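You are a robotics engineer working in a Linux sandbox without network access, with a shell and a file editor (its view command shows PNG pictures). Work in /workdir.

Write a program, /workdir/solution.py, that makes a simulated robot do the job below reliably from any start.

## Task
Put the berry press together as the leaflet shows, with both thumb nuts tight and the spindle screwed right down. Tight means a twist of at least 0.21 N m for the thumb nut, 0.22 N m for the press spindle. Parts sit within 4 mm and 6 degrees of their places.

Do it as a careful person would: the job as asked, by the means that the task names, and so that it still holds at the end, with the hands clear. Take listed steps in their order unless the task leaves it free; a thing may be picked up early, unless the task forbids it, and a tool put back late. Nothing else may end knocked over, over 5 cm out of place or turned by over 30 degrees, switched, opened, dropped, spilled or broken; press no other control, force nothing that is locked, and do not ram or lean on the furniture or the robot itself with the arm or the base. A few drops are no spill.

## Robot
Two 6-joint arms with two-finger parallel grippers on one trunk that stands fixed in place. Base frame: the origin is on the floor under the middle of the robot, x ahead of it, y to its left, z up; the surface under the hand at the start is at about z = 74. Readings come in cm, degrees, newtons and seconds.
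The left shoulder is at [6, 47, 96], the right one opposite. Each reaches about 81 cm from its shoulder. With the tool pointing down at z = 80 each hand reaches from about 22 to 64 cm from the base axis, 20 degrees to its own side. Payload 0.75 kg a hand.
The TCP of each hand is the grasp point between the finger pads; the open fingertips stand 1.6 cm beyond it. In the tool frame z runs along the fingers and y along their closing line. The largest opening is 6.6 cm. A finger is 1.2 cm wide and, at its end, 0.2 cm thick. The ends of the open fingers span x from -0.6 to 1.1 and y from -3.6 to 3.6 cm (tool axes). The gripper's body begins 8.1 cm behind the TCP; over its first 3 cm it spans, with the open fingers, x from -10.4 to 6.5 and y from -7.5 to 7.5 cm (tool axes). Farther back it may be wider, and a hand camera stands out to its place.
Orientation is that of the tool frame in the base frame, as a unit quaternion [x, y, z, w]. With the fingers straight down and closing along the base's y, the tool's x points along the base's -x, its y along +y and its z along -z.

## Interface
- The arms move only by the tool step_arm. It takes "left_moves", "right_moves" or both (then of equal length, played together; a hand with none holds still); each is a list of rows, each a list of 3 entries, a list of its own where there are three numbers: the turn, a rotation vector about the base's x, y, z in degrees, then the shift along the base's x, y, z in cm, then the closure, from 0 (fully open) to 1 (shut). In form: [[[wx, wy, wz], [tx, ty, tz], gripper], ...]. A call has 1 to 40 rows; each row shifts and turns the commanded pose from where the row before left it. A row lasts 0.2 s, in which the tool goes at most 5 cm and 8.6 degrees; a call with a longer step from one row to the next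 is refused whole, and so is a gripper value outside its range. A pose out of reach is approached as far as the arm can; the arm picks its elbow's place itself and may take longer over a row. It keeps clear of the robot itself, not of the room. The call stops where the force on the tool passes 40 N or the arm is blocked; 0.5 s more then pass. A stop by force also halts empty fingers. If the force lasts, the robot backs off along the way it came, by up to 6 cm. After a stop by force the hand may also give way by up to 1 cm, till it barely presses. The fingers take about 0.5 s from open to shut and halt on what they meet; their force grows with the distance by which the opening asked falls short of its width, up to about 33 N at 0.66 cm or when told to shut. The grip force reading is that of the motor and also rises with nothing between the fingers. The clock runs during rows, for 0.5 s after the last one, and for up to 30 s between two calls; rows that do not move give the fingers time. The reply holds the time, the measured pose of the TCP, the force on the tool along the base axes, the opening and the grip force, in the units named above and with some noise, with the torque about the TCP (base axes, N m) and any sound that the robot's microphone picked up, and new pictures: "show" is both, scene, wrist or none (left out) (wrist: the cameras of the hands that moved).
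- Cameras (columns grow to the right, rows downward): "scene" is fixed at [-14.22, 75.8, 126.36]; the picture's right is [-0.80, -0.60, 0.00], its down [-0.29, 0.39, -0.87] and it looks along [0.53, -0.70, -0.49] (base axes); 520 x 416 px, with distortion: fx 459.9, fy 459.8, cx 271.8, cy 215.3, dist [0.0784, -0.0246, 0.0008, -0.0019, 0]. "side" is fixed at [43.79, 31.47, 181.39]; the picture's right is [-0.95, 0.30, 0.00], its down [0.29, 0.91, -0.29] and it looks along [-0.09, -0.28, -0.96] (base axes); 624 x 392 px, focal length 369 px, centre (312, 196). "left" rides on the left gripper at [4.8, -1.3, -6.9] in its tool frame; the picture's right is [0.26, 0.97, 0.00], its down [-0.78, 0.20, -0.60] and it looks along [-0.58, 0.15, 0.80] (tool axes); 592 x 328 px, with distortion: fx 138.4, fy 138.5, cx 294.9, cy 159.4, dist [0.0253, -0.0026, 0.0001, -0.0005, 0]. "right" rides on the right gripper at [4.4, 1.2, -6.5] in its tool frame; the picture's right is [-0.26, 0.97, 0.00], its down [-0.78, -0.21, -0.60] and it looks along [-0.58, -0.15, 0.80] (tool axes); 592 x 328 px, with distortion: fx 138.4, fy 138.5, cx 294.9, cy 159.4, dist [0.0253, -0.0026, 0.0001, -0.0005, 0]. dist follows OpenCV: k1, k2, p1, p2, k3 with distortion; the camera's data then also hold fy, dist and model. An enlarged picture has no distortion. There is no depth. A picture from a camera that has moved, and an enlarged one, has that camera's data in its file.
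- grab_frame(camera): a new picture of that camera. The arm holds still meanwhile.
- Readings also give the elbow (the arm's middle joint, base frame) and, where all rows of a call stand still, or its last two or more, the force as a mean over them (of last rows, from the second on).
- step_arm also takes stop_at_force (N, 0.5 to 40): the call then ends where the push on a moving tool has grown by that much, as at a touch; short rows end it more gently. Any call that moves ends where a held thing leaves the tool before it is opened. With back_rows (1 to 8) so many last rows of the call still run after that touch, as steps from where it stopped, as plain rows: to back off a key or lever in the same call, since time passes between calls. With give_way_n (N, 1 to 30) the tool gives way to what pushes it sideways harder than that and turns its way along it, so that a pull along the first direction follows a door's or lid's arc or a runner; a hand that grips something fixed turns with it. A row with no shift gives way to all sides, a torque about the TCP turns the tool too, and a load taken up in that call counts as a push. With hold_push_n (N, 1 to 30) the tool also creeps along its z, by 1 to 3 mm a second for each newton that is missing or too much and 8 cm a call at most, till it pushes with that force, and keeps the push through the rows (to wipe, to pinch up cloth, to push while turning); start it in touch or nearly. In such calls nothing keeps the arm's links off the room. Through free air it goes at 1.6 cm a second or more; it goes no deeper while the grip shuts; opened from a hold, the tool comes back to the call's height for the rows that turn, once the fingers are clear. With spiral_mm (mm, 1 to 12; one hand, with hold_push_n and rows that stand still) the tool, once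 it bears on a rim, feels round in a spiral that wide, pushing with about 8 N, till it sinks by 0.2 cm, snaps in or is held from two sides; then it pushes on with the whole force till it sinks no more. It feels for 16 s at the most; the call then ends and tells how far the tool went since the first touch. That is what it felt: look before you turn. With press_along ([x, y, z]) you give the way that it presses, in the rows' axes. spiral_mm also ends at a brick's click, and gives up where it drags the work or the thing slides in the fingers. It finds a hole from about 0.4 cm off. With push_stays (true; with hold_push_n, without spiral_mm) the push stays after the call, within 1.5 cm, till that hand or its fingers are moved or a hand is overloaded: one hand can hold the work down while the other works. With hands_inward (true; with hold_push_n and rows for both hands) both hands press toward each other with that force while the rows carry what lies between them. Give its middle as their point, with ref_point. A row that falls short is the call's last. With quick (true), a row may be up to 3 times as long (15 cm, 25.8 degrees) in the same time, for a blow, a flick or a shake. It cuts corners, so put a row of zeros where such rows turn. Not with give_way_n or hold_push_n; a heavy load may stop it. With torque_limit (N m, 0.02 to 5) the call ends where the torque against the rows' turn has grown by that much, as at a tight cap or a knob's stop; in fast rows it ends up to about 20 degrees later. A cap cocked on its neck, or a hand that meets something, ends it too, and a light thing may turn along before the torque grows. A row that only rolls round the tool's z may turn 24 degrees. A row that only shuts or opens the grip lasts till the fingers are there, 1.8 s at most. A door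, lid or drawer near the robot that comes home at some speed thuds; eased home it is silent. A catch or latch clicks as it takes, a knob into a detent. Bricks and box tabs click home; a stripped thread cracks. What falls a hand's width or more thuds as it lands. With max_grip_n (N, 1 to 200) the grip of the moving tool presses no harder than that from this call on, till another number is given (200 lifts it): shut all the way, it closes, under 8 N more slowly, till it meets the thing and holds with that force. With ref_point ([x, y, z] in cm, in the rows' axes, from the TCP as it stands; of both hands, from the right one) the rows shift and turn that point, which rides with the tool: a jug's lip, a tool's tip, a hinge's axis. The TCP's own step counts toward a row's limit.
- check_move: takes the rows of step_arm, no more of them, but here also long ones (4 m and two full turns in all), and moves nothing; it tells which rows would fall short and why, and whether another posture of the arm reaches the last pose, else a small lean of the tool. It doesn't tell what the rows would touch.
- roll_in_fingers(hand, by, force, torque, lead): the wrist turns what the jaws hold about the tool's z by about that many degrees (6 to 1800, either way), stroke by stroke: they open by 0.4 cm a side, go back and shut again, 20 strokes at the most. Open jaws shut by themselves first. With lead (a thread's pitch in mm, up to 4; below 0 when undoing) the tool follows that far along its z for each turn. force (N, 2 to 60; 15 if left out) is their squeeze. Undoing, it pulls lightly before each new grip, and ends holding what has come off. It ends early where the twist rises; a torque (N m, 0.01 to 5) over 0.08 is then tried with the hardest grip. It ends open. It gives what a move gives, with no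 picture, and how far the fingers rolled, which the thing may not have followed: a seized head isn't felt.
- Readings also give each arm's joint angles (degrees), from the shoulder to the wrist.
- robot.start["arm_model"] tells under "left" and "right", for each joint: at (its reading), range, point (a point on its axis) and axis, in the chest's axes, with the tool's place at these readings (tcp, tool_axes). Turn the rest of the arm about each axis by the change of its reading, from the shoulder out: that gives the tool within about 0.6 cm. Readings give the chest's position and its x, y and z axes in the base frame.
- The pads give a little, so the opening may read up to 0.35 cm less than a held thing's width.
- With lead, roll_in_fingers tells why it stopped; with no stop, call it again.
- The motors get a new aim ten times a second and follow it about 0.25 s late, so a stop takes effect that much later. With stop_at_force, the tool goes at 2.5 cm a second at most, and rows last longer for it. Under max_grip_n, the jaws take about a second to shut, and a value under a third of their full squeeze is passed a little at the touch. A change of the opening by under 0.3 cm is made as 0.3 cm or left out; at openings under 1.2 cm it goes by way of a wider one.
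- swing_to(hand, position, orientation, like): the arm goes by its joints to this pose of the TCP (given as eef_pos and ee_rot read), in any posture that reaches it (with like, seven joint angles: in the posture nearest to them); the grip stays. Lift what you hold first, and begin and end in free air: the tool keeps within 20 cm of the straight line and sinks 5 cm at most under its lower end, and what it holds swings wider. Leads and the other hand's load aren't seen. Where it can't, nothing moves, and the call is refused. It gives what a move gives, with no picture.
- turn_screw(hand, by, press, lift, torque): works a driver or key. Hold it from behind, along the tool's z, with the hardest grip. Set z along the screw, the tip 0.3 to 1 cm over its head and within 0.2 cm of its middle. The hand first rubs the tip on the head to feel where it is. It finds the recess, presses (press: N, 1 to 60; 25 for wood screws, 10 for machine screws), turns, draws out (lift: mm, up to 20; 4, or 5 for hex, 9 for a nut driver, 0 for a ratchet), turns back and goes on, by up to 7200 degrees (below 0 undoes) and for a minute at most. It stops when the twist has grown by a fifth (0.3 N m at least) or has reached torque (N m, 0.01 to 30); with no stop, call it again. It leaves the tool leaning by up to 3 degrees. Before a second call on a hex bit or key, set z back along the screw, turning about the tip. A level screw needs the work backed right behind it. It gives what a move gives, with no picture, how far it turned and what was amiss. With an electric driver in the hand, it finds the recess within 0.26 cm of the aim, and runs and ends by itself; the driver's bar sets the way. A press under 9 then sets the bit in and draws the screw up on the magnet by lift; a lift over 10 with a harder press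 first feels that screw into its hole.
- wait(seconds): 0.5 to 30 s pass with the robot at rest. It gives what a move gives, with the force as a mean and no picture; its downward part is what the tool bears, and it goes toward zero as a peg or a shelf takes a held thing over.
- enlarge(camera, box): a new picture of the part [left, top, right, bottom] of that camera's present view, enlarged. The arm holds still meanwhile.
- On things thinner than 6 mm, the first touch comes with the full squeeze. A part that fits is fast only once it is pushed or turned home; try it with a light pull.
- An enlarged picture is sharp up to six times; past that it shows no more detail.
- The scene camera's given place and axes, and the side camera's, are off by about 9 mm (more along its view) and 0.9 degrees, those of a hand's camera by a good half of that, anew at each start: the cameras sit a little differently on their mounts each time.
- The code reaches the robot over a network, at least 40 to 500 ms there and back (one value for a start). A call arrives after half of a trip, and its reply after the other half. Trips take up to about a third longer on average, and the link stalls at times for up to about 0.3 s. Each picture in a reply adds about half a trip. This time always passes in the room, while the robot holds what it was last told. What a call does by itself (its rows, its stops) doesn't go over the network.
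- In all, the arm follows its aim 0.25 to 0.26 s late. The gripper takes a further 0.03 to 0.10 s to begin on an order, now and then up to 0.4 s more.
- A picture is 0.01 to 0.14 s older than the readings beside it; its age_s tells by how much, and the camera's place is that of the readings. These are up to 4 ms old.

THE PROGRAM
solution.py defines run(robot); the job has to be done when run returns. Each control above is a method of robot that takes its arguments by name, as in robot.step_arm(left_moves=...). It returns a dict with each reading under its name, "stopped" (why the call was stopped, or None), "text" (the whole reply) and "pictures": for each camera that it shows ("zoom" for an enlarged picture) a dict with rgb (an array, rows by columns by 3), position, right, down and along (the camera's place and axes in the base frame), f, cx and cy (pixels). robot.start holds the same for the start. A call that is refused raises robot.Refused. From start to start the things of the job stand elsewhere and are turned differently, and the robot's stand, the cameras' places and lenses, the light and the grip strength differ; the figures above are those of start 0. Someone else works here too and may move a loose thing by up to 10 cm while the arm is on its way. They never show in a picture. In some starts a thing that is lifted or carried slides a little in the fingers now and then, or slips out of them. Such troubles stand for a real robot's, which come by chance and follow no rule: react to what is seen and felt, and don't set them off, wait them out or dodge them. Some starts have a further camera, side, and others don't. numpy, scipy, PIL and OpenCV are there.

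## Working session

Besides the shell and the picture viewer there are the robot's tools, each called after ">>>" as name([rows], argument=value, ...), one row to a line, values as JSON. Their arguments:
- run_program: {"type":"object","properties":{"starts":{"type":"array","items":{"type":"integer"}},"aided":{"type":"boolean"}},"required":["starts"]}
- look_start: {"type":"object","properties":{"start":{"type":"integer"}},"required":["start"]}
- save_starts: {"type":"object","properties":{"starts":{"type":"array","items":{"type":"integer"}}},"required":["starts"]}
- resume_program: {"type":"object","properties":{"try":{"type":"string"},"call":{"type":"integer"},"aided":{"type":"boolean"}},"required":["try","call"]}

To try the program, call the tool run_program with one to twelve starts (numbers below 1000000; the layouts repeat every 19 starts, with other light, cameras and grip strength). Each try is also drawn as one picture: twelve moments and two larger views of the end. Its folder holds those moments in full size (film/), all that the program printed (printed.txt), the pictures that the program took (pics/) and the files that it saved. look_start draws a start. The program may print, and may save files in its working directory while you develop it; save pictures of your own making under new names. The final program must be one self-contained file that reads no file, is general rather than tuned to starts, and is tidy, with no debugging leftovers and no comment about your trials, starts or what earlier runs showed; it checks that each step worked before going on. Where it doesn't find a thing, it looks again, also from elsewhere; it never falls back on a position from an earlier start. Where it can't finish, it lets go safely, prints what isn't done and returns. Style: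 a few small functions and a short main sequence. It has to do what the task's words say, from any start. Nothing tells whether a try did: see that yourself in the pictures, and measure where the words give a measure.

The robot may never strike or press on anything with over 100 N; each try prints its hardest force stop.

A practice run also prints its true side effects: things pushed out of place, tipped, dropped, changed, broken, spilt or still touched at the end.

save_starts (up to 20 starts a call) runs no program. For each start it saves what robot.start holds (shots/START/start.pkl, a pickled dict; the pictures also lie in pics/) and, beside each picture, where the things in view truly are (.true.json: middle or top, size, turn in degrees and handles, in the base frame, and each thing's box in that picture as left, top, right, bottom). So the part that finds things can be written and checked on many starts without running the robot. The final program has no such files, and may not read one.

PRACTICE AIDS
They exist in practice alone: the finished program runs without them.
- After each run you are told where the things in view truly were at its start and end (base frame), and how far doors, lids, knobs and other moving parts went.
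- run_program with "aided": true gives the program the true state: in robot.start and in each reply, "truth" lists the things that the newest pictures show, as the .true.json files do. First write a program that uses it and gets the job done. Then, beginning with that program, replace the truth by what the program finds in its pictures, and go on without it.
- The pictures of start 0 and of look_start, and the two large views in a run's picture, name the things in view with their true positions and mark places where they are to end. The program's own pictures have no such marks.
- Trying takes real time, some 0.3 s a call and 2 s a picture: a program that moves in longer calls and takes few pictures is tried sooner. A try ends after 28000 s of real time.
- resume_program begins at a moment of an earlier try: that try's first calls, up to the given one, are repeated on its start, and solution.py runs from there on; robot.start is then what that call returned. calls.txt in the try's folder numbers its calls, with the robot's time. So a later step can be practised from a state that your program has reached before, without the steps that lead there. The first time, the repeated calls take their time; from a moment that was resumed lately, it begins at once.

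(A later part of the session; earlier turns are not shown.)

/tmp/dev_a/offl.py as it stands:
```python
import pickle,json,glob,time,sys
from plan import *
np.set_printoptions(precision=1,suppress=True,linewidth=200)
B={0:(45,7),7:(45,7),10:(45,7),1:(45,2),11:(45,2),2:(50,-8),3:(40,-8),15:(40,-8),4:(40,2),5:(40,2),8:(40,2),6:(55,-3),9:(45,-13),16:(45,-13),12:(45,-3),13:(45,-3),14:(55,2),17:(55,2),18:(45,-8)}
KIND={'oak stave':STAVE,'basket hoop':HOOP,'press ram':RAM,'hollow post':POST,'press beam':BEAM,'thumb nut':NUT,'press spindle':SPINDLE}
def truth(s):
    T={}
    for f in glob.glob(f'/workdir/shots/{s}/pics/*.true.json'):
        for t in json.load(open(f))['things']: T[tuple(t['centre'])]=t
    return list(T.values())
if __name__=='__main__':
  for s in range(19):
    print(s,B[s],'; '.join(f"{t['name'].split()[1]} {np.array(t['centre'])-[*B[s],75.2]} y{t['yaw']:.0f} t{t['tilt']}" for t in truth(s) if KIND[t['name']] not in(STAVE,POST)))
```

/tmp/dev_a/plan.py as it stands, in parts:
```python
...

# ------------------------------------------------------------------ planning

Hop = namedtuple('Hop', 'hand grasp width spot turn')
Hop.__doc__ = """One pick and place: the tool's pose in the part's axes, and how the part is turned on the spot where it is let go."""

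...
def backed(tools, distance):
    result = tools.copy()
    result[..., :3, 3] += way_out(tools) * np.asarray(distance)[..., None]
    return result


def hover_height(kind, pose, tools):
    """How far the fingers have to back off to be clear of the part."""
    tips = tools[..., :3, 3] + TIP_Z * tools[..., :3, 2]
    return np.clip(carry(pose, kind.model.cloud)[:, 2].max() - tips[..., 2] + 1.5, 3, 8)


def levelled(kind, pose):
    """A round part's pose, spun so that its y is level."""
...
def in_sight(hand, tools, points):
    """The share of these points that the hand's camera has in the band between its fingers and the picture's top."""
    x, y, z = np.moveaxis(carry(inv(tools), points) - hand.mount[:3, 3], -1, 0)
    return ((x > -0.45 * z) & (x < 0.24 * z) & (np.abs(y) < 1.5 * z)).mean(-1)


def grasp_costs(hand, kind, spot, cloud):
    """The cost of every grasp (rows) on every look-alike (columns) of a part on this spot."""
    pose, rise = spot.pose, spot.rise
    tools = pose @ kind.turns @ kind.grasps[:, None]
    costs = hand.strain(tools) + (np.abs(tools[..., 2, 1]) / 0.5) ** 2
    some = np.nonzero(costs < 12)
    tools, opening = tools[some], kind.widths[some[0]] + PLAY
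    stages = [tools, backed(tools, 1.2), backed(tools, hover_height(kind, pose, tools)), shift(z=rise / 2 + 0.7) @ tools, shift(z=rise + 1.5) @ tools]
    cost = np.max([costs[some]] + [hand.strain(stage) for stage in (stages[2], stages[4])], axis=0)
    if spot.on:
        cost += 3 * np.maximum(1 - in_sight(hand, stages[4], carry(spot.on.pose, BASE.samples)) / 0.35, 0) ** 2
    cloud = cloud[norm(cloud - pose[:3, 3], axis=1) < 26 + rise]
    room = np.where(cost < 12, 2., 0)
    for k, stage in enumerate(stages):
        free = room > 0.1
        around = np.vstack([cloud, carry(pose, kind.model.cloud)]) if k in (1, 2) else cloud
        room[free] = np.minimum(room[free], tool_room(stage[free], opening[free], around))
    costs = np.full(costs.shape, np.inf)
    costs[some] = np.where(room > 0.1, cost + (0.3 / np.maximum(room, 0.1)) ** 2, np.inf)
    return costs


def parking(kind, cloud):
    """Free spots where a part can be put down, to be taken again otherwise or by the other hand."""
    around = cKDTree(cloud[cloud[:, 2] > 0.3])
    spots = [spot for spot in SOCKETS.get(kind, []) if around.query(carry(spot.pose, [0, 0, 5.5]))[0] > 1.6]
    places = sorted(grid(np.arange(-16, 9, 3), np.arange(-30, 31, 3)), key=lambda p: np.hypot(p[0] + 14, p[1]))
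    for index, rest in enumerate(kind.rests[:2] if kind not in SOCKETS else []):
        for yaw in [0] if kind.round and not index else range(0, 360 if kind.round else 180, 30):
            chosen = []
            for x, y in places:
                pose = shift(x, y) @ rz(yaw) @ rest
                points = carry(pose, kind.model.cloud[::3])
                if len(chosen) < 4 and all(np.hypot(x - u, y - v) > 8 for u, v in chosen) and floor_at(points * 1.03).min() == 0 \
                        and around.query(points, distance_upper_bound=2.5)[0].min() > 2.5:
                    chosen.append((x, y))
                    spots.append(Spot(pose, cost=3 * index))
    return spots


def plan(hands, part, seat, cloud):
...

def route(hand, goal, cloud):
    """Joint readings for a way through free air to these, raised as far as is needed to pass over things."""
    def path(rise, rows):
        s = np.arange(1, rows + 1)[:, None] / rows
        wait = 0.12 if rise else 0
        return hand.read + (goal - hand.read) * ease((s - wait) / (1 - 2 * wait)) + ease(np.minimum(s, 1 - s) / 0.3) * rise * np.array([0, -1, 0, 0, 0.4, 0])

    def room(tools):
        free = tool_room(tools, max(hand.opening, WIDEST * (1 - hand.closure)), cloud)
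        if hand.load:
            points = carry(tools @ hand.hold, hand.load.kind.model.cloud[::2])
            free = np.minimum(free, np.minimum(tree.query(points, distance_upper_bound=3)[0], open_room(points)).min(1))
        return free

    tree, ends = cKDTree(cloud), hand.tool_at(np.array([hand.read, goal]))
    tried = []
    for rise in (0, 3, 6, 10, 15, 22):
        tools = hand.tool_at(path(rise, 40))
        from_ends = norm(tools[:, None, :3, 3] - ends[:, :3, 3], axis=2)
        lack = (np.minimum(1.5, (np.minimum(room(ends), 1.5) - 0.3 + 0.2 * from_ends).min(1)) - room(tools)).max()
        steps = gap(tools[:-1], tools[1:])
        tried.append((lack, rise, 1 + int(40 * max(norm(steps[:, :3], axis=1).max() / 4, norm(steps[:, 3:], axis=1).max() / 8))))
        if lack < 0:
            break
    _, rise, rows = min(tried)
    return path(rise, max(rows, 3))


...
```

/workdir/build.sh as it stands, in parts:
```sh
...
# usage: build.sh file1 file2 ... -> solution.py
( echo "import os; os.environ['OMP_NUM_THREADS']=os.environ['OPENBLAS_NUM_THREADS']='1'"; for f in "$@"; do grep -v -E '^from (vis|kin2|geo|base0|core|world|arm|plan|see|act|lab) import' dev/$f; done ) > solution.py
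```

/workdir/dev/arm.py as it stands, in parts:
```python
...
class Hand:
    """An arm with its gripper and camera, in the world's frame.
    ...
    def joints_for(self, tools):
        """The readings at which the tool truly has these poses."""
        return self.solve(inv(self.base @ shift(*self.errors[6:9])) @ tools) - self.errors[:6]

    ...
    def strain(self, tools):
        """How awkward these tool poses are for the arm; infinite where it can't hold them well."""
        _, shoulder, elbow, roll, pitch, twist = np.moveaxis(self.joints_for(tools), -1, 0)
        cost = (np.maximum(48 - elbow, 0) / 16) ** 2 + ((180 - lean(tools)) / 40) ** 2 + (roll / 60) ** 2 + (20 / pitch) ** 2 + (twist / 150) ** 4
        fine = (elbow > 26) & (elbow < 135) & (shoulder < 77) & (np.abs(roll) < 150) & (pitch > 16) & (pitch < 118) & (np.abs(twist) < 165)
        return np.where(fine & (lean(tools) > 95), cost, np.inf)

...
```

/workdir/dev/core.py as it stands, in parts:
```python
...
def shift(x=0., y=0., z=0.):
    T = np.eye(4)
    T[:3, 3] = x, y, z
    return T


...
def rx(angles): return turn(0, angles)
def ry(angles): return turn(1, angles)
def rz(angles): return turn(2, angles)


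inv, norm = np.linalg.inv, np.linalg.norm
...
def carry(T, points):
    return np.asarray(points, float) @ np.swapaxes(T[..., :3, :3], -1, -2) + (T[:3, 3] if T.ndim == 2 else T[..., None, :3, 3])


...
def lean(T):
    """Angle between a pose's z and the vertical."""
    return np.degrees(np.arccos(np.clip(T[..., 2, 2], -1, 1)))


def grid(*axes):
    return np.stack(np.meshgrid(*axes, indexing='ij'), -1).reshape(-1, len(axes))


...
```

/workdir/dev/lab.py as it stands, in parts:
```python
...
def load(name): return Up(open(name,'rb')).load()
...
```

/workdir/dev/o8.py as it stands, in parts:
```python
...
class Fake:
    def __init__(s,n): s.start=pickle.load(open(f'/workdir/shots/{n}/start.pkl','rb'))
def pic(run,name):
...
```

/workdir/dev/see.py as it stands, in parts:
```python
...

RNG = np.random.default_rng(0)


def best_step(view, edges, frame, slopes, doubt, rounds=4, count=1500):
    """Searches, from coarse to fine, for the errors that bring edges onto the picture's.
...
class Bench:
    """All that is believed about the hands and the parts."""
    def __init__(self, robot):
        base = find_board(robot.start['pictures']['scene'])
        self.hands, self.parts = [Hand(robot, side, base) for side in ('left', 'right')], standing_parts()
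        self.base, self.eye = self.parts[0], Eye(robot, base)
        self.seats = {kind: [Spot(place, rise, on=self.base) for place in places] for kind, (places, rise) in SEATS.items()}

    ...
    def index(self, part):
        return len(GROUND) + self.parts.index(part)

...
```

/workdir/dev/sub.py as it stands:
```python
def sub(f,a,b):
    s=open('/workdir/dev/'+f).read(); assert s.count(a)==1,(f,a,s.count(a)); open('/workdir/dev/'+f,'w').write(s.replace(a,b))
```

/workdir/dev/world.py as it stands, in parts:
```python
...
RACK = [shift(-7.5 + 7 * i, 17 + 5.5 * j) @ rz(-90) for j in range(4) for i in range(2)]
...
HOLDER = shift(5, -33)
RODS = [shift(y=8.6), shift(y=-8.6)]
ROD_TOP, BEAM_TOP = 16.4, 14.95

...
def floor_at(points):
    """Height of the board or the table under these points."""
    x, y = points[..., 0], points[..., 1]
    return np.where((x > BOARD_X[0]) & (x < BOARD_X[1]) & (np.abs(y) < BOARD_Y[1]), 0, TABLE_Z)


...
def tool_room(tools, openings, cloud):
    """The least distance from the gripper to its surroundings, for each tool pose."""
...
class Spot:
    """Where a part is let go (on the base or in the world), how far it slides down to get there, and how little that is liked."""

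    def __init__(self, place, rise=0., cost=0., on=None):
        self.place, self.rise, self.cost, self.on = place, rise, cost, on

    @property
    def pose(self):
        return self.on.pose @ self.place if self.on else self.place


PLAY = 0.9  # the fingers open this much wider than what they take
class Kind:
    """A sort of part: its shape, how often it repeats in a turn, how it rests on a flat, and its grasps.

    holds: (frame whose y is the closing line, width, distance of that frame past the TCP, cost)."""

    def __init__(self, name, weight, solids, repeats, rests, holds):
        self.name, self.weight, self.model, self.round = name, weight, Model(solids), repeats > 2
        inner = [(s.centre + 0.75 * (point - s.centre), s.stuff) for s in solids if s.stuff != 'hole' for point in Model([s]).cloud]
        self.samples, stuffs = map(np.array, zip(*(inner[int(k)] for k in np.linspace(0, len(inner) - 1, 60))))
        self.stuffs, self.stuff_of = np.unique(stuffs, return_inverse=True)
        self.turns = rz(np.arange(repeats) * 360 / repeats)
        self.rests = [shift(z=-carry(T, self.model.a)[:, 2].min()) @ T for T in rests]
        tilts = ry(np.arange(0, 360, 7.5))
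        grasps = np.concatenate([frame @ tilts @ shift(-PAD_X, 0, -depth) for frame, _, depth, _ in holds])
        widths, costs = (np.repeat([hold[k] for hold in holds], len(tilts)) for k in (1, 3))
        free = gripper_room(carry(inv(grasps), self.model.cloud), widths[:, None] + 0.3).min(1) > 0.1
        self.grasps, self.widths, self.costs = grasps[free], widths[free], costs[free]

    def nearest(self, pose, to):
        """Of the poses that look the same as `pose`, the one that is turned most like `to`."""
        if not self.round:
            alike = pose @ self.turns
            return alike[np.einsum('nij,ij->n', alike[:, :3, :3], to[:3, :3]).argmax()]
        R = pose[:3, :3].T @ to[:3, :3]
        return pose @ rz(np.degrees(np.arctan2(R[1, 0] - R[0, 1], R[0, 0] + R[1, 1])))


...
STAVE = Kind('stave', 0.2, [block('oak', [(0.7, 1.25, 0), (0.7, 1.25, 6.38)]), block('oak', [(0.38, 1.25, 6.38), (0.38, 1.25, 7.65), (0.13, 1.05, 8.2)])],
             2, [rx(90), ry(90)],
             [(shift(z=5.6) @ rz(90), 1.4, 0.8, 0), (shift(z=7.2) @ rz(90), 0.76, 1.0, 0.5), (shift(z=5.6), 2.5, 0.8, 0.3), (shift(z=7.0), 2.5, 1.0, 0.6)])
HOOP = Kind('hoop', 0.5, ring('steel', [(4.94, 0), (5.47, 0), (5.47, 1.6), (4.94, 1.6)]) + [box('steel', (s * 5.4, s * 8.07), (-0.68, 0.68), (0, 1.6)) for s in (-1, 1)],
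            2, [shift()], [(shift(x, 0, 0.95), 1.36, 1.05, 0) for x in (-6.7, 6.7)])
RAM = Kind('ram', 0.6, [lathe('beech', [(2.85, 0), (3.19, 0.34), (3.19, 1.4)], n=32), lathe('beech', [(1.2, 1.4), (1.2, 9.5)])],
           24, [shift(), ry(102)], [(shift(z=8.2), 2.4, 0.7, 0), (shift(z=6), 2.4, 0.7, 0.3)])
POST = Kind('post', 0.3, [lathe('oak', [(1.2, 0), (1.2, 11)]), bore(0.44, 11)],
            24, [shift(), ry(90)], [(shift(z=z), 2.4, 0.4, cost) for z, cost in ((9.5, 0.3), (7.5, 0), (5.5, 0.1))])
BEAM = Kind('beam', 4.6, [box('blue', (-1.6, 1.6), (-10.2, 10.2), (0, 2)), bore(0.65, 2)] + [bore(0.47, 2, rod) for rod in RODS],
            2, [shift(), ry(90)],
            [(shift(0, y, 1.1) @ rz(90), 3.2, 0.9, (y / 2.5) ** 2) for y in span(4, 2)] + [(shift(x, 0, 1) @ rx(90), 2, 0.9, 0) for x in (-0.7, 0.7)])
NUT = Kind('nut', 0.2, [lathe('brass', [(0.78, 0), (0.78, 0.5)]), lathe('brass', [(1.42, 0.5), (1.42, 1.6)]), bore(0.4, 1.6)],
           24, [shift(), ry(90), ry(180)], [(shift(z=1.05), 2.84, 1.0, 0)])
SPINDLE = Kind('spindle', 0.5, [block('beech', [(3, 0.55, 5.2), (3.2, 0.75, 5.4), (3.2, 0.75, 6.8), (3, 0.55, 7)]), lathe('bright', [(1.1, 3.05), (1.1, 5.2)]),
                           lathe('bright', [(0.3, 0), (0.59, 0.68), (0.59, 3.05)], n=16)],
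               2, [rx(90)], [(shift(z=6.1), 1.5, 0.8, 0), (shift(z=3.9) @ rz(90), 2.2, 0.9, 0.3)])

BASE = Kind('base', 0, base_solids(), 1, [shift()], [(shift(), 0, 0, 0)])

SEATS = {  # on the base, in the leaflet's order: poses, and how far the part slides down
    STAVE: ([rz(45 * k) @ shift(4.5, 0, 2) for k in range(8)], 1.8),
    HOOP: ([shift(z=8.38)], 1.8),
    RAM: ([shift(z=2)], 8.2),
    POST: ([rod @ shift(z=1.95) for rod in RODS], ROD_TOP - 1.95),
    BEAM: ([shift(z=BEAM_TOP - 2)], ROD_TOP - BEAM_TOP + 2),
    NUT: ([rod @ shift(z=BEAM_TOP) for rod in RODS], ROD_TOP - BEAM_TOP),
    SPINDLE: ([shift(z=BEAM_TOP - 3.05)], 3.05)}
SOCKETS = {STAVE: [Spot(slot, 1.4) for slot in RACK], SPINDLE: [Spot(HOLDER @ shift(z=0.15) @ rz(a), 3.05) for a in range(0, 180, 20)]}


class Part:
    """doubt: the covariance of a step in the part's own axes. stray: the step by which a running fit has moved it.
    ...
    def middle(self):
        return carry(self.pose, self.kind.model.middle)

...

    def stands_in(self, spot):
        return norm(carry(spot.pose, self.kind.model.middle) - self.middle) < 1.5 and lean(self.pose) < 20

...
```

```bash
cd /workdir
cd dev; python - <<'E'
from sub import sub
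sub('world.py','ROD_TOP, BEAM_TOP = 16.4, 14.95','ROD_TOP, BEAM_TOP = 16.4, 15')
sub('world.py','''    """Where a part is let go (on the base or in the world), how far it slides down to get there, and how little that is liked."""

    def __init__(self, place, rise=0., cost=0., on=None):
        self.place, self.rise, self.cost, self.on = place, rise, cost, on
''','''    """Where a part is let go (on the base or in the world), how far it slides down to get there, and how little that is liked.

    turns: the ways in which it may be turned there, if these are more than its look-alikes."""

    def __init__(self, place, rise=0., cost=0., on=None, turns=None):
        self.place, self.rise, self.cost, self.on, self.turns = place, rise, cost, on, turns
''')
sub('world.py','''(shift(z=3.9) @ rz(90), 2.2, 0.9, 0.3)])''','''(shift(z=3.6) @ rz(90), 2.2, 0.9, 0.3)])''')
sub('world.py','''    POST: ([rod @ shift(z=1.95) for rod in RODS], ROD_TOP - 1.95),
    BEAM: ([shift(z=BEAM_TOP - 2)], ROD_TOP - BEAM_TOP + 2),
    NUT: ([rod @ shift(z=BEAM_TOP) for rod in RODS], ROD_TOP - BEAM_TOP),
    SPINDLE: ([shift(z=BEAM_TOP - 3.05)], 3.05)}
SOCKETS = {STAVE: [Spot(slot, 1.4) for slot in RACK], SPINDLE: [Spot(HOLDER @ shift(z=0.15) @ rz(a), 3.05) for a in range(0, 180, 20)]}
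''','''    POST: ([rod @ shift(z=2) for rod in RODS], ROD_TOP - 2),
    BEAM: ([shift(z=BEAM_TOP - 2)], ROD_TOP - BEAM_TOP + 2),
    NUT: ([rod @ shift(z=ROD_TOP - 0.6) for rod in RODS], 0.6),
    SPINDLE: ([shift(z=BEAM_TOP - 1.2)], 1.2)}
ANY_WAY = rz(np.arange(0, 360, 15))
SOCKETS = {STAVE: [Spot(slot, 1.4) for slot in RACK], SPINDLE: [Spot(HOLDER @ shift(z=0.15), 3.05, turns=ANY_WAY)]}
''')
s=open('world.py').read(); i=s.index('    def stands_in')
s=s[:i]+'''    def depth_in(self, spots):
        """How far the part reaches into one of these spots."""
        feet = [(self.pose[:3, 3] - spot.pose[:3, 3], spot.rise) for spot in spots if lean(self.pose) < 25]
        return max([0] + [rise - z for (x, y, z), rise in feet if np.hypot(x, y) < 1.2])
'''
open('world.py','w').write(s)
s=open('plan.py').read(); i=s.index('def grasp_costs'); j=s.index('def route')
s=s[:i]+'''def grasp_costs(hand, kind, spot, cloud):
    """For every grasp of a part on this spot: its cost, and how the part is best turned for it."""
    pose, rise, turns = spot.pose, spot.rise, kind.turns if spot.turns is None else spot.turns
    tools = pose @ turns @ kind.grasps[:, None]
    costs = hand.strain(tools) + (np.abs(tools[..., 2, 1]) / 0.5) ** 2
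    some = np.nonzero(costs < 14)
    tools, opening = tools[some], kind.widths[some[0]] + PLAY
    stages = [tools, backed(tools, 1.2), backed(tools, hover_height(kind, pose, tools)), shift(z=rise / 2 + 0.7) @ tools, shift(z=rise + 1.5) @ tools]
    cost = np.max([costs[some]] + [hand.strain(stage) for stage in (stages[2], stages[4])], axis=0)
    if spot.on:
        cost += 2 * np.maximum(1 - in_sight(hand, stages[4], carry(spot.on.pose, BASE.samples)) / 0.35, 0) ** 2
    cloud = cloud[norm(cloud - pose[:3, 3], axis=1) < 26 + rise]
    room = np.where(cost < 16, 2., 0)
    for k, stage in enumerate(stages):
        free = room > 0.1
        room[free] = np.minimum(room[free], tool_room(stage[free], opening[free], cloud))
    costs = np.full(costs.shape, np.inf)
    costs[some] = np.where(room > 0.1, cost + (0.3 / np.maximum(room, 0.1)) ** 2, np.inf)
    return costs.min(1), turns[costs.argmin(1)]


def free_places(kind, rest, cloud, cost):
    """Spots on the board, clear of all else, for a part that is put down like this."""
    around, spots = cKDTree(cloud[cloud[:, 2] > 0.3]), []
    places = sorted(grid(np.arange(-16, 9, 2), np.arange(-34, 35, 2)), key=lambda p: np.hypot(p[0] + 14, p[1]))
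    for yaw in [0] if kind.round and rest[2, 2] > 0.99 else range(0, 180 if rest[2, 2] > 0.99 else 360, 30):
        chosen = []
        for x, y in places:
            if len(chosen) < 4 and all(np.hypot(x - u, y - v) > 8 for u, v in chosen):
                pose = shift(x, y) @ rz(yaw) @ rest
                points = carry(pose, kind.model.cloud[::3])
                if floor_at(points * 1.03).min() == 0 and around.query(points, distance_upper_bound=2.5)[0].min() > 2.5:
                    chosen.append((x, y))
                    spots.append(Spot(pose, cost=cost))
    return spots


def parking(kind, cloud):
    """Spots where a part can be put down, to be taken again otherwise or by the other hand."""
    spots = [spot for spot in SOCKETS.get(kind, []) if norm(cloud - carry(spot.pose, [0, 0, 5.5]), axis=1).min() > 1.6]
    for rest, cost in kind.parks:
        spots += free_places(kind, rest, cloud, cost)
    return spots


def urgency(hands, kind, seat, seats, cloud):
    """How much harder a seat gets to fill once the others are filled."""
    filled = np.vstack([cloud] + [carry(other.pose, kind.model.cloud) for other in seats if other is not seat])
    now, late = (min(min(grasp_costs(hand, kind, seat, around)[0] + kind.costs) for hand in hands) for around in (cloud, filled))
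    return min(min(late, 30) - min(now, 30), 10)


def plan(bench, parts, goals, whim=0):
    """The first hop of the cheapest chain of hops that brings one of the parts to one of the goals, or None.

    whim: how much chance is added to the costs, so that a second try goes another way."""
    def add(spot, cloud):
        spots.append(spot)
        tables.append([grasp_costs(hand, kind, spot, cloud) for hand in bench.hands])

    kind, spots, tables = parts[0].kind, [], []
    cloud = bench.cloud(*parts) if len(parts) == 1 else bench.cloud()
    for part in parts:
        add(Spot(levelled(kind, part.pose), part.depth_in(SOCKETS.get(kind, []) + goals), np.inf, turns=part.look_alikes()), bench.cloud(part))
    ends = [np.inf] * len(parts) + [50 - 5 * urgency(bench.hands, kind, goal, goals, cloud) if goal.on and len(goals) > 1 else 50 for goal in goals]
    for batch in (lambda: goals), (lambda: parking(kind, cloud)):
        for spot in batch():
            add(spot, cloud)
        costs = np.array([[table[0] for table in pair] for pair in tables])
        costs += whim * RNG.random(costs.shape)
        hops = costs[:, None] + costs + kind.costs + np.array([spot.cost + 4 for spot in spots])[:, None, None]
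        cheapest, onward = hops.min((2, 3)), np.r_[ends, np.full(len(spots) - len(ends), np.inf)]
        for _ in range(2):
            onward[len(ends):] = (cheapest + onward).min(1)[len(ends):]
        totals = cheapest[:len(parts)] + onward
        if totals.min() < min(ends) + 10:
            break
    if np.isfinite(totals.min()):
        source, to = np.unravel_index(totals.argmin(), totals.shape)
        h, g = np.unravel_index(hops[source, to].argmin(), hops.shape[2:])
        part, taken, put = parts[source], tables[source][h][1][g], tables[to][h][1][g]
        grasp = inv(part.pose) @ spots[source].pose @ taken @ kind.grasps[g]
        return Hop(part, bench.hands[h], grasp, kind.widths[g], spots[source].rise, spots[to], put @ kind.grasps[g] @ inv(grasp))


'''+s[j:]
s=s.replace("'hand grasp width spot turn'","'part hand grasp width depth spot turn'").replace("the tool's pose in the part's axes, and how","the tool's pose in the part's axes, how deep the part sits now, and how").replace(', turns=part.look_alikes()','')
s=s.replace("# ------------------------------------------------------------------ planning\n","# ------------------------------------------------------------------ planning\n\nRNG = np.random.default_rng(0)")
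open('plan.py','w').write(s)
sub('see.py','RNG = np.random.default_rng(0)\n\n\n','')
sub('world.py','''    holds: (frame whose y is the closing line, width, distance of that frame past the TCP, cost)."""

    def __init__(self, name, weight, solids, repeats, rests, holds):''','''    rests: (turn, cost of putting it down so; None: never). holds: (frame whose y is the closing line, width, its distance past the TCP, cost)."""

    def __init__(self, name, weight, solids, repeats, rests, holds):''')
sub('world.py','''        self.rests = [shift(z=-carry(T, self.model.a)[:, 2].min()) @ T for T in rests]
''','''        self.rests = [self.grounded(T) for T, _ in rests]
        self.parks = [(self.grounded(T), cost) for T, cost in rests if cost is not None]
''')
sub('world.py','''    def nearest(self, pose, to):''','''    def grounded(self, T):
        return shift(z=-carry(T, self.model.a)[:, 2].min()) @ T

    def nearest(self, pose, to):''')
sub('world.py','2, [rx(90), ry(90)],','2, [(shift(), 2), (rx(90), None), (ry(90), None)],')
sub('world.py','2, [shift()], [(shift(x, 0, 0.95)','2, [(shift(), 0)], [(shift(x, 0, 0.95)')
sub('world.py','[shift(), ry(102)]','[(shift(), 0), (ry(102), None)]')
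sub('world.py','24, [shift(), ry(90)], [(shift(z=z), 2.4','24, [(shift(), 0), (ry(90), None)], [(shift(z=z), 2.4')
sub('world.py','2, [shift(), ry(90)],\n','2, [(shift(), 0), (ry(90), None)],\n')
sub('world.py','[shift(), ry(90), ry(180)]','[(shift(), 0), (ry(90), 3), (ry(180), None)]')
sub('world.py','2, [rx(90)], [(shift(z=6.1)','2, [(rx(90), 1)], [(shift(z=6.1)')
sub('world.py','1, [shift()], [(shift(), 0, 0, 0)])','1, [], [(shift(), 0, 0, 0)])')
sub('see.py','''[Spot(place, rise, on=self.base) for place in places]''','''[Spot(place, rise, on=self.base, turns=ANY_WAY if kind is SPINDLE else None) for place in places]''')
E
cat > offl2.py <<'E'
import os; os.environ['OMP_NUM_THREADS']=os.environ['OPENBLAS_NUM_THREADS']='1'
from offl import *
from see import *
class Fake:
    def __init__(s,n): s.start=pickle.load(open(f'/workdir/shots/{n}/start.pkl','rb'))
def parts_of(s):
    out=[Part(BASE,shift(),0)]
    for t in truth(s):
        k=KIND[t['name']]; c=np.array(t['centre'])-[*B[s],75.2]; R=rz(t['yaw']+(90 if k in(HOOP,BEAM) else 0))
        if k is SPINDLE and t['tilt']: R=R@rx(t['tilt'])
        elif t['tilt']: R=(rx(t['tilt']*-np.sign(c[1])) if abs(c[1])>38 else ry(-t['tilt']))@R
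        out.append(Part(k,shift(*c)@R@shift(*-k.model.middle),0))
    return out
def bench_of(s):
    b=Bench.__new__(Bench); base=shift(-B[s][0],-B[s][1],-75.2); b.hands=[Hand(Fake(s),h,base) for h in('left','right')]; b.parts=parts_of(s); b.base=b.parts[0]
    b.seats={kind: [Spot(place, rise, on=b.base, turns=ANY_WAY if kind is SPINDLE else None) for place in places] for kind, (places, rise) in SEATS.items()}
    return b
if __name__=='__main__':
 only=[a for a in sys.argv[1:] if not a.isdigit()]
 for s in (int(a) for a in sys.argv[1:] if a.isdigit()):
    t0=time.time(); b=bench_of(s); line=f'{s} {B[s]}'
    for kind,seats in b.seats.items():
        if not only or kind.name in only: line+=f' {kind.name.upper()}:'
        for n in range(30 if not only or kind.name in only else 0):
            goals=[x for x in seats if not any(p.seat is x for p in b.parts)]; parts=[p for p in b.parts if p.kind is kind and not p.seat]
            if not goals: break
            if kind is BEAM and lean(parts[0].pose)>60: goals=free_places(BEAM,BEAM.grounded(ry(40)),b.cloud(*parts),0)
            hop=plan(b,parts,goals)
            if hop is None: line+=f' NONE{[seats.index(g) for g in goals if g in seats]}'; break
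            part=hop.part; u,v=part.pose@hop.grasp,(hop.spot.pose@hop.turn)@hop.grasp; q=hop.hand.joints_for(v)
            line+=f" {hop.hand.side[0].upper()}{hop.width*10:.0f}/{180-lean(u):.0f}"+(f">{180-lean(v):.0f}" if abs(lean(u)-lean(v))>3 else '')+(f"e{q[2]:.0f}" if q[2]<36 else '')+(f"p{q[4]:.0f}" if q[4]<25 else '')
            part.pose=(hop.spot.pose@hop.turn)
            if hop.spot in seats: part.seat=hop.spot; line+=f'#{seats.index(hop.spot)}'
            elif hop.spot in goals: part.pose=shift(*part.middle[:2])@rz(np.degrees(np.arctan2(-part.pose[0,1],part.pose[1,1])))
        for x,p in zip([x for x in seats if not any(p.seat is x for p in b.parts)],[p for p in b.parts if p.kind is kind and not p.seat]): p.seat,p.pose=x,x.pose
    print(line,f'{time.time()-t0:.0f}s',flush=True)
E
(python offl2.py 0 1 2 3 4 5 6 7 8 9 > /tmp/o1 2>&1 &  python offl2.py 10 11 12 13 14 15 16 17 18 > /tmp/o2 2>&1; wait); cat /tmp/o1 /tmp/o2
```

```text
0 (45, 7) STAVE: L25/15#6 L25/7#1 L14/8#5 L14/15#3 L14/0#4 L14/15#0 L8/0#2 NONE[7] HOOP: R14/0 L14/0#0 RAM: R24/38#0 POST: L24/0#0 L24/30#1 BEAM: L32/8#0 NUT: R28/15#1 R28/0 L28/0#0 SPINDLE: R22/15>75#0 14s
1 (45, 2) STAVE: L25/22#7 L14/22#0 L14/38#6 L14/15#5 L25/7#2 L14/8#4 L8/0#3 NONE[1] HOOP: R14/7e35#0 RAM: R24/30#0 POST: L24/8#0 L24/15 R24/15#1 BEAM: L32/15#0 NUT: R28/8>30#1 R28/8>45#0 SPINDLE: NONE[0] 14s
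2 (50, -8) STAVE: L14/45e31#2 R25/52#0 L14/22 R25/7#6 L14/45#5 L14/8 R14/15#3 L14/8 R14/8#4 NONE[1, 7] HOOP: R14/0#0 RAM: R24/8>15#0 POST: L24/30#0 L24/15 R24/15#1 BEAM: R32/22#0 NUT: R28/0#1 R28/6>30#0 SPINDLE: NONE[0] 19s
3 (40, -8) STAVE: R25/22#2 R25/38#7 L14/30#5 L14/22#4 L14/0 R14/8#1 L14/0 R14/0#0 L14/0 R8/0#3 L14/7 R8/0#6 HOOP: R14/0#0 RAM: R24/0#0 POST: L24/22#0 L24/0 R24/0#1 BEAM: L32/8 R32/0#0 NUT: R28/0#1 R28/15#0 SPINDLE: R22/15>75#0 23s
4 (40, 2) STAVE: L25/0#1 L25/15#7 L14/38#6 L14/15#3 L14/8#5 L14/0#4 L14/15#0 L25/7 L8/0#2 HOOP: R14/0#0 RAM: R24/15#0 POST: L24/0#0 L24/38#1 BEAM: L32/7#0 NUT: R28/7#1 R28/15 L28/15>75#0 SPINDLE: R15/75#0 17s
5 (40, 2) STAVE: L25/0#1 L25/15#7 L14/38#6 L14/15#3 L14/8#5 L14/0#4 L14/15#0 L25/7 L8/0#2 HOOP: R14/0#0 RAM: R24/22#0 POST: L24/0#0 L24/38#1 BEAM: L32/7#0 NUT: R28/0#1 R28/23 L28/15>75#0 SPINDLE: R22/15>75#0 18s
6 (55, -3) STAVE: L25/30#3 L14/0 R25/22#5 L14/0 R25/38e33#1 L25/60#2 L14/0 R25/60#6 NONE[0, 4, 7] HOOP: R14/25#0 RAM: R24/38#0 POST: L24/30#0 L24/15 R24/22#1 BEAM: L32/52#0 NUT: R28/2>22#1 R28/0 L28/30#0 SPINDLE: R15/75#0 19s
7 (45, 7) STAVE: L25/15#6 L25/7#1 L14/8#5 L14/15#3 L14/0#4 L14/15#0 L8/0#2 NONE[7] HOOP: R14/0 L14/8#0 RAM: R24/14>38#0 POST: L24/0#0 L24/30#1 BEAM: L32/22>15#0 NUT: L28/8#0 R28/15#1 SPINDLE: NONE[0] 11s
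8 (40, 2) STAVE: L25/0#1 L25/15#7 L14/38#6 L14/15#3 L14/8#5 L14/0#4 L14/15#0 L25/7 L8/0#2 HOOP: R14/0#0 RAM: R24/11>22#0 POST: L24/0#0 L24/38#1 BEAM: L32/7#0 NUT: R28/0#1 R28/18>68#0 SPINDLE: R15/75#0 15s
9 (45, -13) STAVE: R25/15#7 R25/30#2 R14/38#5 L14/0 R14/22#3 L14/0 R14/15#1 L14/0 R14/15#4 L14/0 R14/15#0 L14/8 R8/0#6 HOOP: R14/0#0 RAM: R24/0#0 POST: L24/30#0 L24/8 R24/0#1 BEAM: L32/0 R32/0#0 NUT: R28/0#1 R28/3>52#0 SPINDLE: NONE[0] 22s
10 (45, 7) STAVE: L25/15#6 L25/7#1 L14/8#5 L14/15#3 L14/0#4 L14/15#0 L8/0#2 NONE[7] HOOP: R14/0 L14/8#0 RAM: R24/24>38#0 POST: L24/0#0 L24/30#1 BEAM: L32/7#0 NUT: L28/0#0 R28/15#1 SPINDLE: NONE[0] 12s
11 (45, 2) STAVE: L25/22#7 L14/22#0 L14/38#6 L14/15#5 L25/7#2 L14/8#4 L8/0#3 NONE[1] HOOP: R14/7e35#0 RAM: R24/15>30#0 POST: L24/8#0 L24/0 R24/15#1 BEAM: NONE[0] NUT: R28/8#1 R28/0 L28/0#0 SPINDLE: R15/75#0 18s
12 (45, -3) STAVE: L25/15#2 L25/30e33#7 L14/15#4 L14/8 R8/0#5 L14/8 R14/8#3 L14/8 R8/0#6 NONE[0, 1] HOOP: R14/0#0 RAM: R24/15#0 POST: L24/15#0 L24/8 R24/8#1 BEAM: L32/22#0 NUT: R28/0#1 R28/6>30#0 SPINDLE: R15/75#0 20s
13 (45, -3) STAVE: L25/15#2 L25/30e33#7 L14/15#4 L14/8 R8/0#5 L14/8 R14/8#3 L14/8 R8/0#6 NONE[0, 1] HOOP: R14/0#0 RAM: R24/15#0 POST: L24/15#0 L24/8 R24/8#1 BEAM: R32/22#0 NUT: R28/0#1 R28/30#0 SPINDLE: R22/15>75#0 21s
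14 (55, 2) STAVE: L25/22#3 L14/30#5 L25/52e33#0 L25/60#4 L25/60#2 L14/15 R25/60#6 NONE[1, 7] HOOP: R14/0 L14/22#0 RAM: R24/45#0 POST: L24/30#0 L24/15 R24/30#1 BEAM: R32/52#0 NUT: R28/7>30#1 R28/0 L28/22#0 SPINDLE: R22/23>45 R22/15>75#0 19s
15 (40, -8) STAVE: R25/22#2 R25/38#7 L14/30#5 L14/22#4 L14/0 R14/8#1 L14/0 R14/0#0 L14/0 R8/0#3 L14/7 R8/0#6 HOOP: R14/0#0 RAM: R24/0#0 POST: L24/22#0 L24/0 R24/0#1 BEAM: L32/22#0 NUT: R28/7#1 R28/15#0 SPINDLE: R22/15>75#0 23s
16 (45, -13) STAVE: R25/15#7 R25/30#2 R14/30#5 L14/0 R14/22#3 L14/0 R14/15#1 L14/0 R14/15#4 L14/0 R14/15#0 L14/8 R8/0#6 HOOP: R14/0#0 RAM: R24/0#0 POST: L24/30#0 L24/8 R24/0#1 BEAM: R32/15#0 NUT: R28/0#1 R28/15#0 SPINDLE: NONE[0] 22s
17 (55, 2) STAVE: L25/22#3 L14/30#5 L25/52e33#0 L25/60#4 L25/60#2 L14/8 R25/60#6 NONE[1, 7] HOOP: R14/0 L14/22#0 RAM: R24/24>45#0 POST: L24/30#0 L24/15 R24/30#1 BEAM: L20/10>50 L32/45#0 NUT: R28/14>38#1 R28/0 L28/22#0 SPINDLE: R15/75#0 20s
18 (45, -8) STAVE: R25/22#1 L14/38#2 R25/38e35#7 L14/38#5 L14/0 R14/8#3 L14/0 R14/0#4 L14/0 R14/8#0 L14/0 R8/0#6 HOOP: R14/0#0 RAM: R24/15#0 POST: L24/22#0 L24/0 R24/0#1 BEAM: NONE[] NUT: R28/0#1 R28/5>30#0 SPINDLE: NONE[0] 21s
```

```bash
cd /workdir; ls dev; wc -l dev/*.py; cat build.sh
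```

```text
G2.pkl
act.py
arm.py
base0.py
bundle.py
cal.pkl
core.py
dbg.py
e1.py
e2.py
e3.py
e4.py
e5.py
geo.py
kin.py
kin2.py
lab.py
lab2.py
ld.py
mock.py
o10.py
o11.py
o4.py
o5.py
o6.py
o7.py
o8.py
o9.py
offl.py
offl2.py
offl3.py
plan.py
see.py
sub.py
t1.py
t10.py
t11.py
t12.py
t13.py
t14.py
t2.py
t3.py
t4.py
t5.py
t6.py
t7.py
t8.py
t9.py
t9b.py
vis.py
world.py
   152 dev/act.py
   191 dev/arm.py
    34 dev/base0.py
    44 dev/bundle.py
   305 dev/core.py
    11 dev/dbg.py
    35 dev/e1.py
    21 dev/e2.py
    15 dev/e3.py
    23 dev/e4.py
    14 dev/e5.py
    33 dev/geo.py
    22 dev/kin.py
    28 dev/kin2.py
   110 dev/lab.py
     6 dev/lab2.py
    17 dev/ld.py
    12 dev/mock.py
     9 dev/o10.py
    20 dev/o11.py
     9 dev/o4.py
    19 dev/o5.py
    12 dev/o6.py
     6 dev/o7.py
    15 dev/o8.py
    28 dev/o9.py
    13 dev/offl.py
    36 dev/offl2.py
    11 dev/offl3.py
   164 dev/plan.py
   338 dev/see.py
     2 dev/sub.py
    22 dev/t1.py
    16 dev/t10.py
    13 dev/t11.py
    20 dev/t12.py
    24 dev/t13.py
    11 dev/t14.py
    39 dev/t2.py
    46 dev/t3.py
    18 dev/t4.py
    36 dev/t5.py
    13 dev/t6.py
    37 dev/t7.py
    13 dev/t8.py
    34 dev/t9.py
    11 dev/t9b.py
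   251 dev/vis.py
   207 dev/world.py
  2566 total
#!/bin/bash
# usage: build.sh file1 file2 ... -> solution.py
( echo "import os; os.environ['OMP_NUM_THREADS']=os.environ['OPENBLAS_NUM_THREADS']='1'"; for f in "$@"; do grep -v -E '^from (vis|kin2|geo|base0|core|world|arm|plan|see|act|lab) import' dev/$f; done ) > solution.py
```

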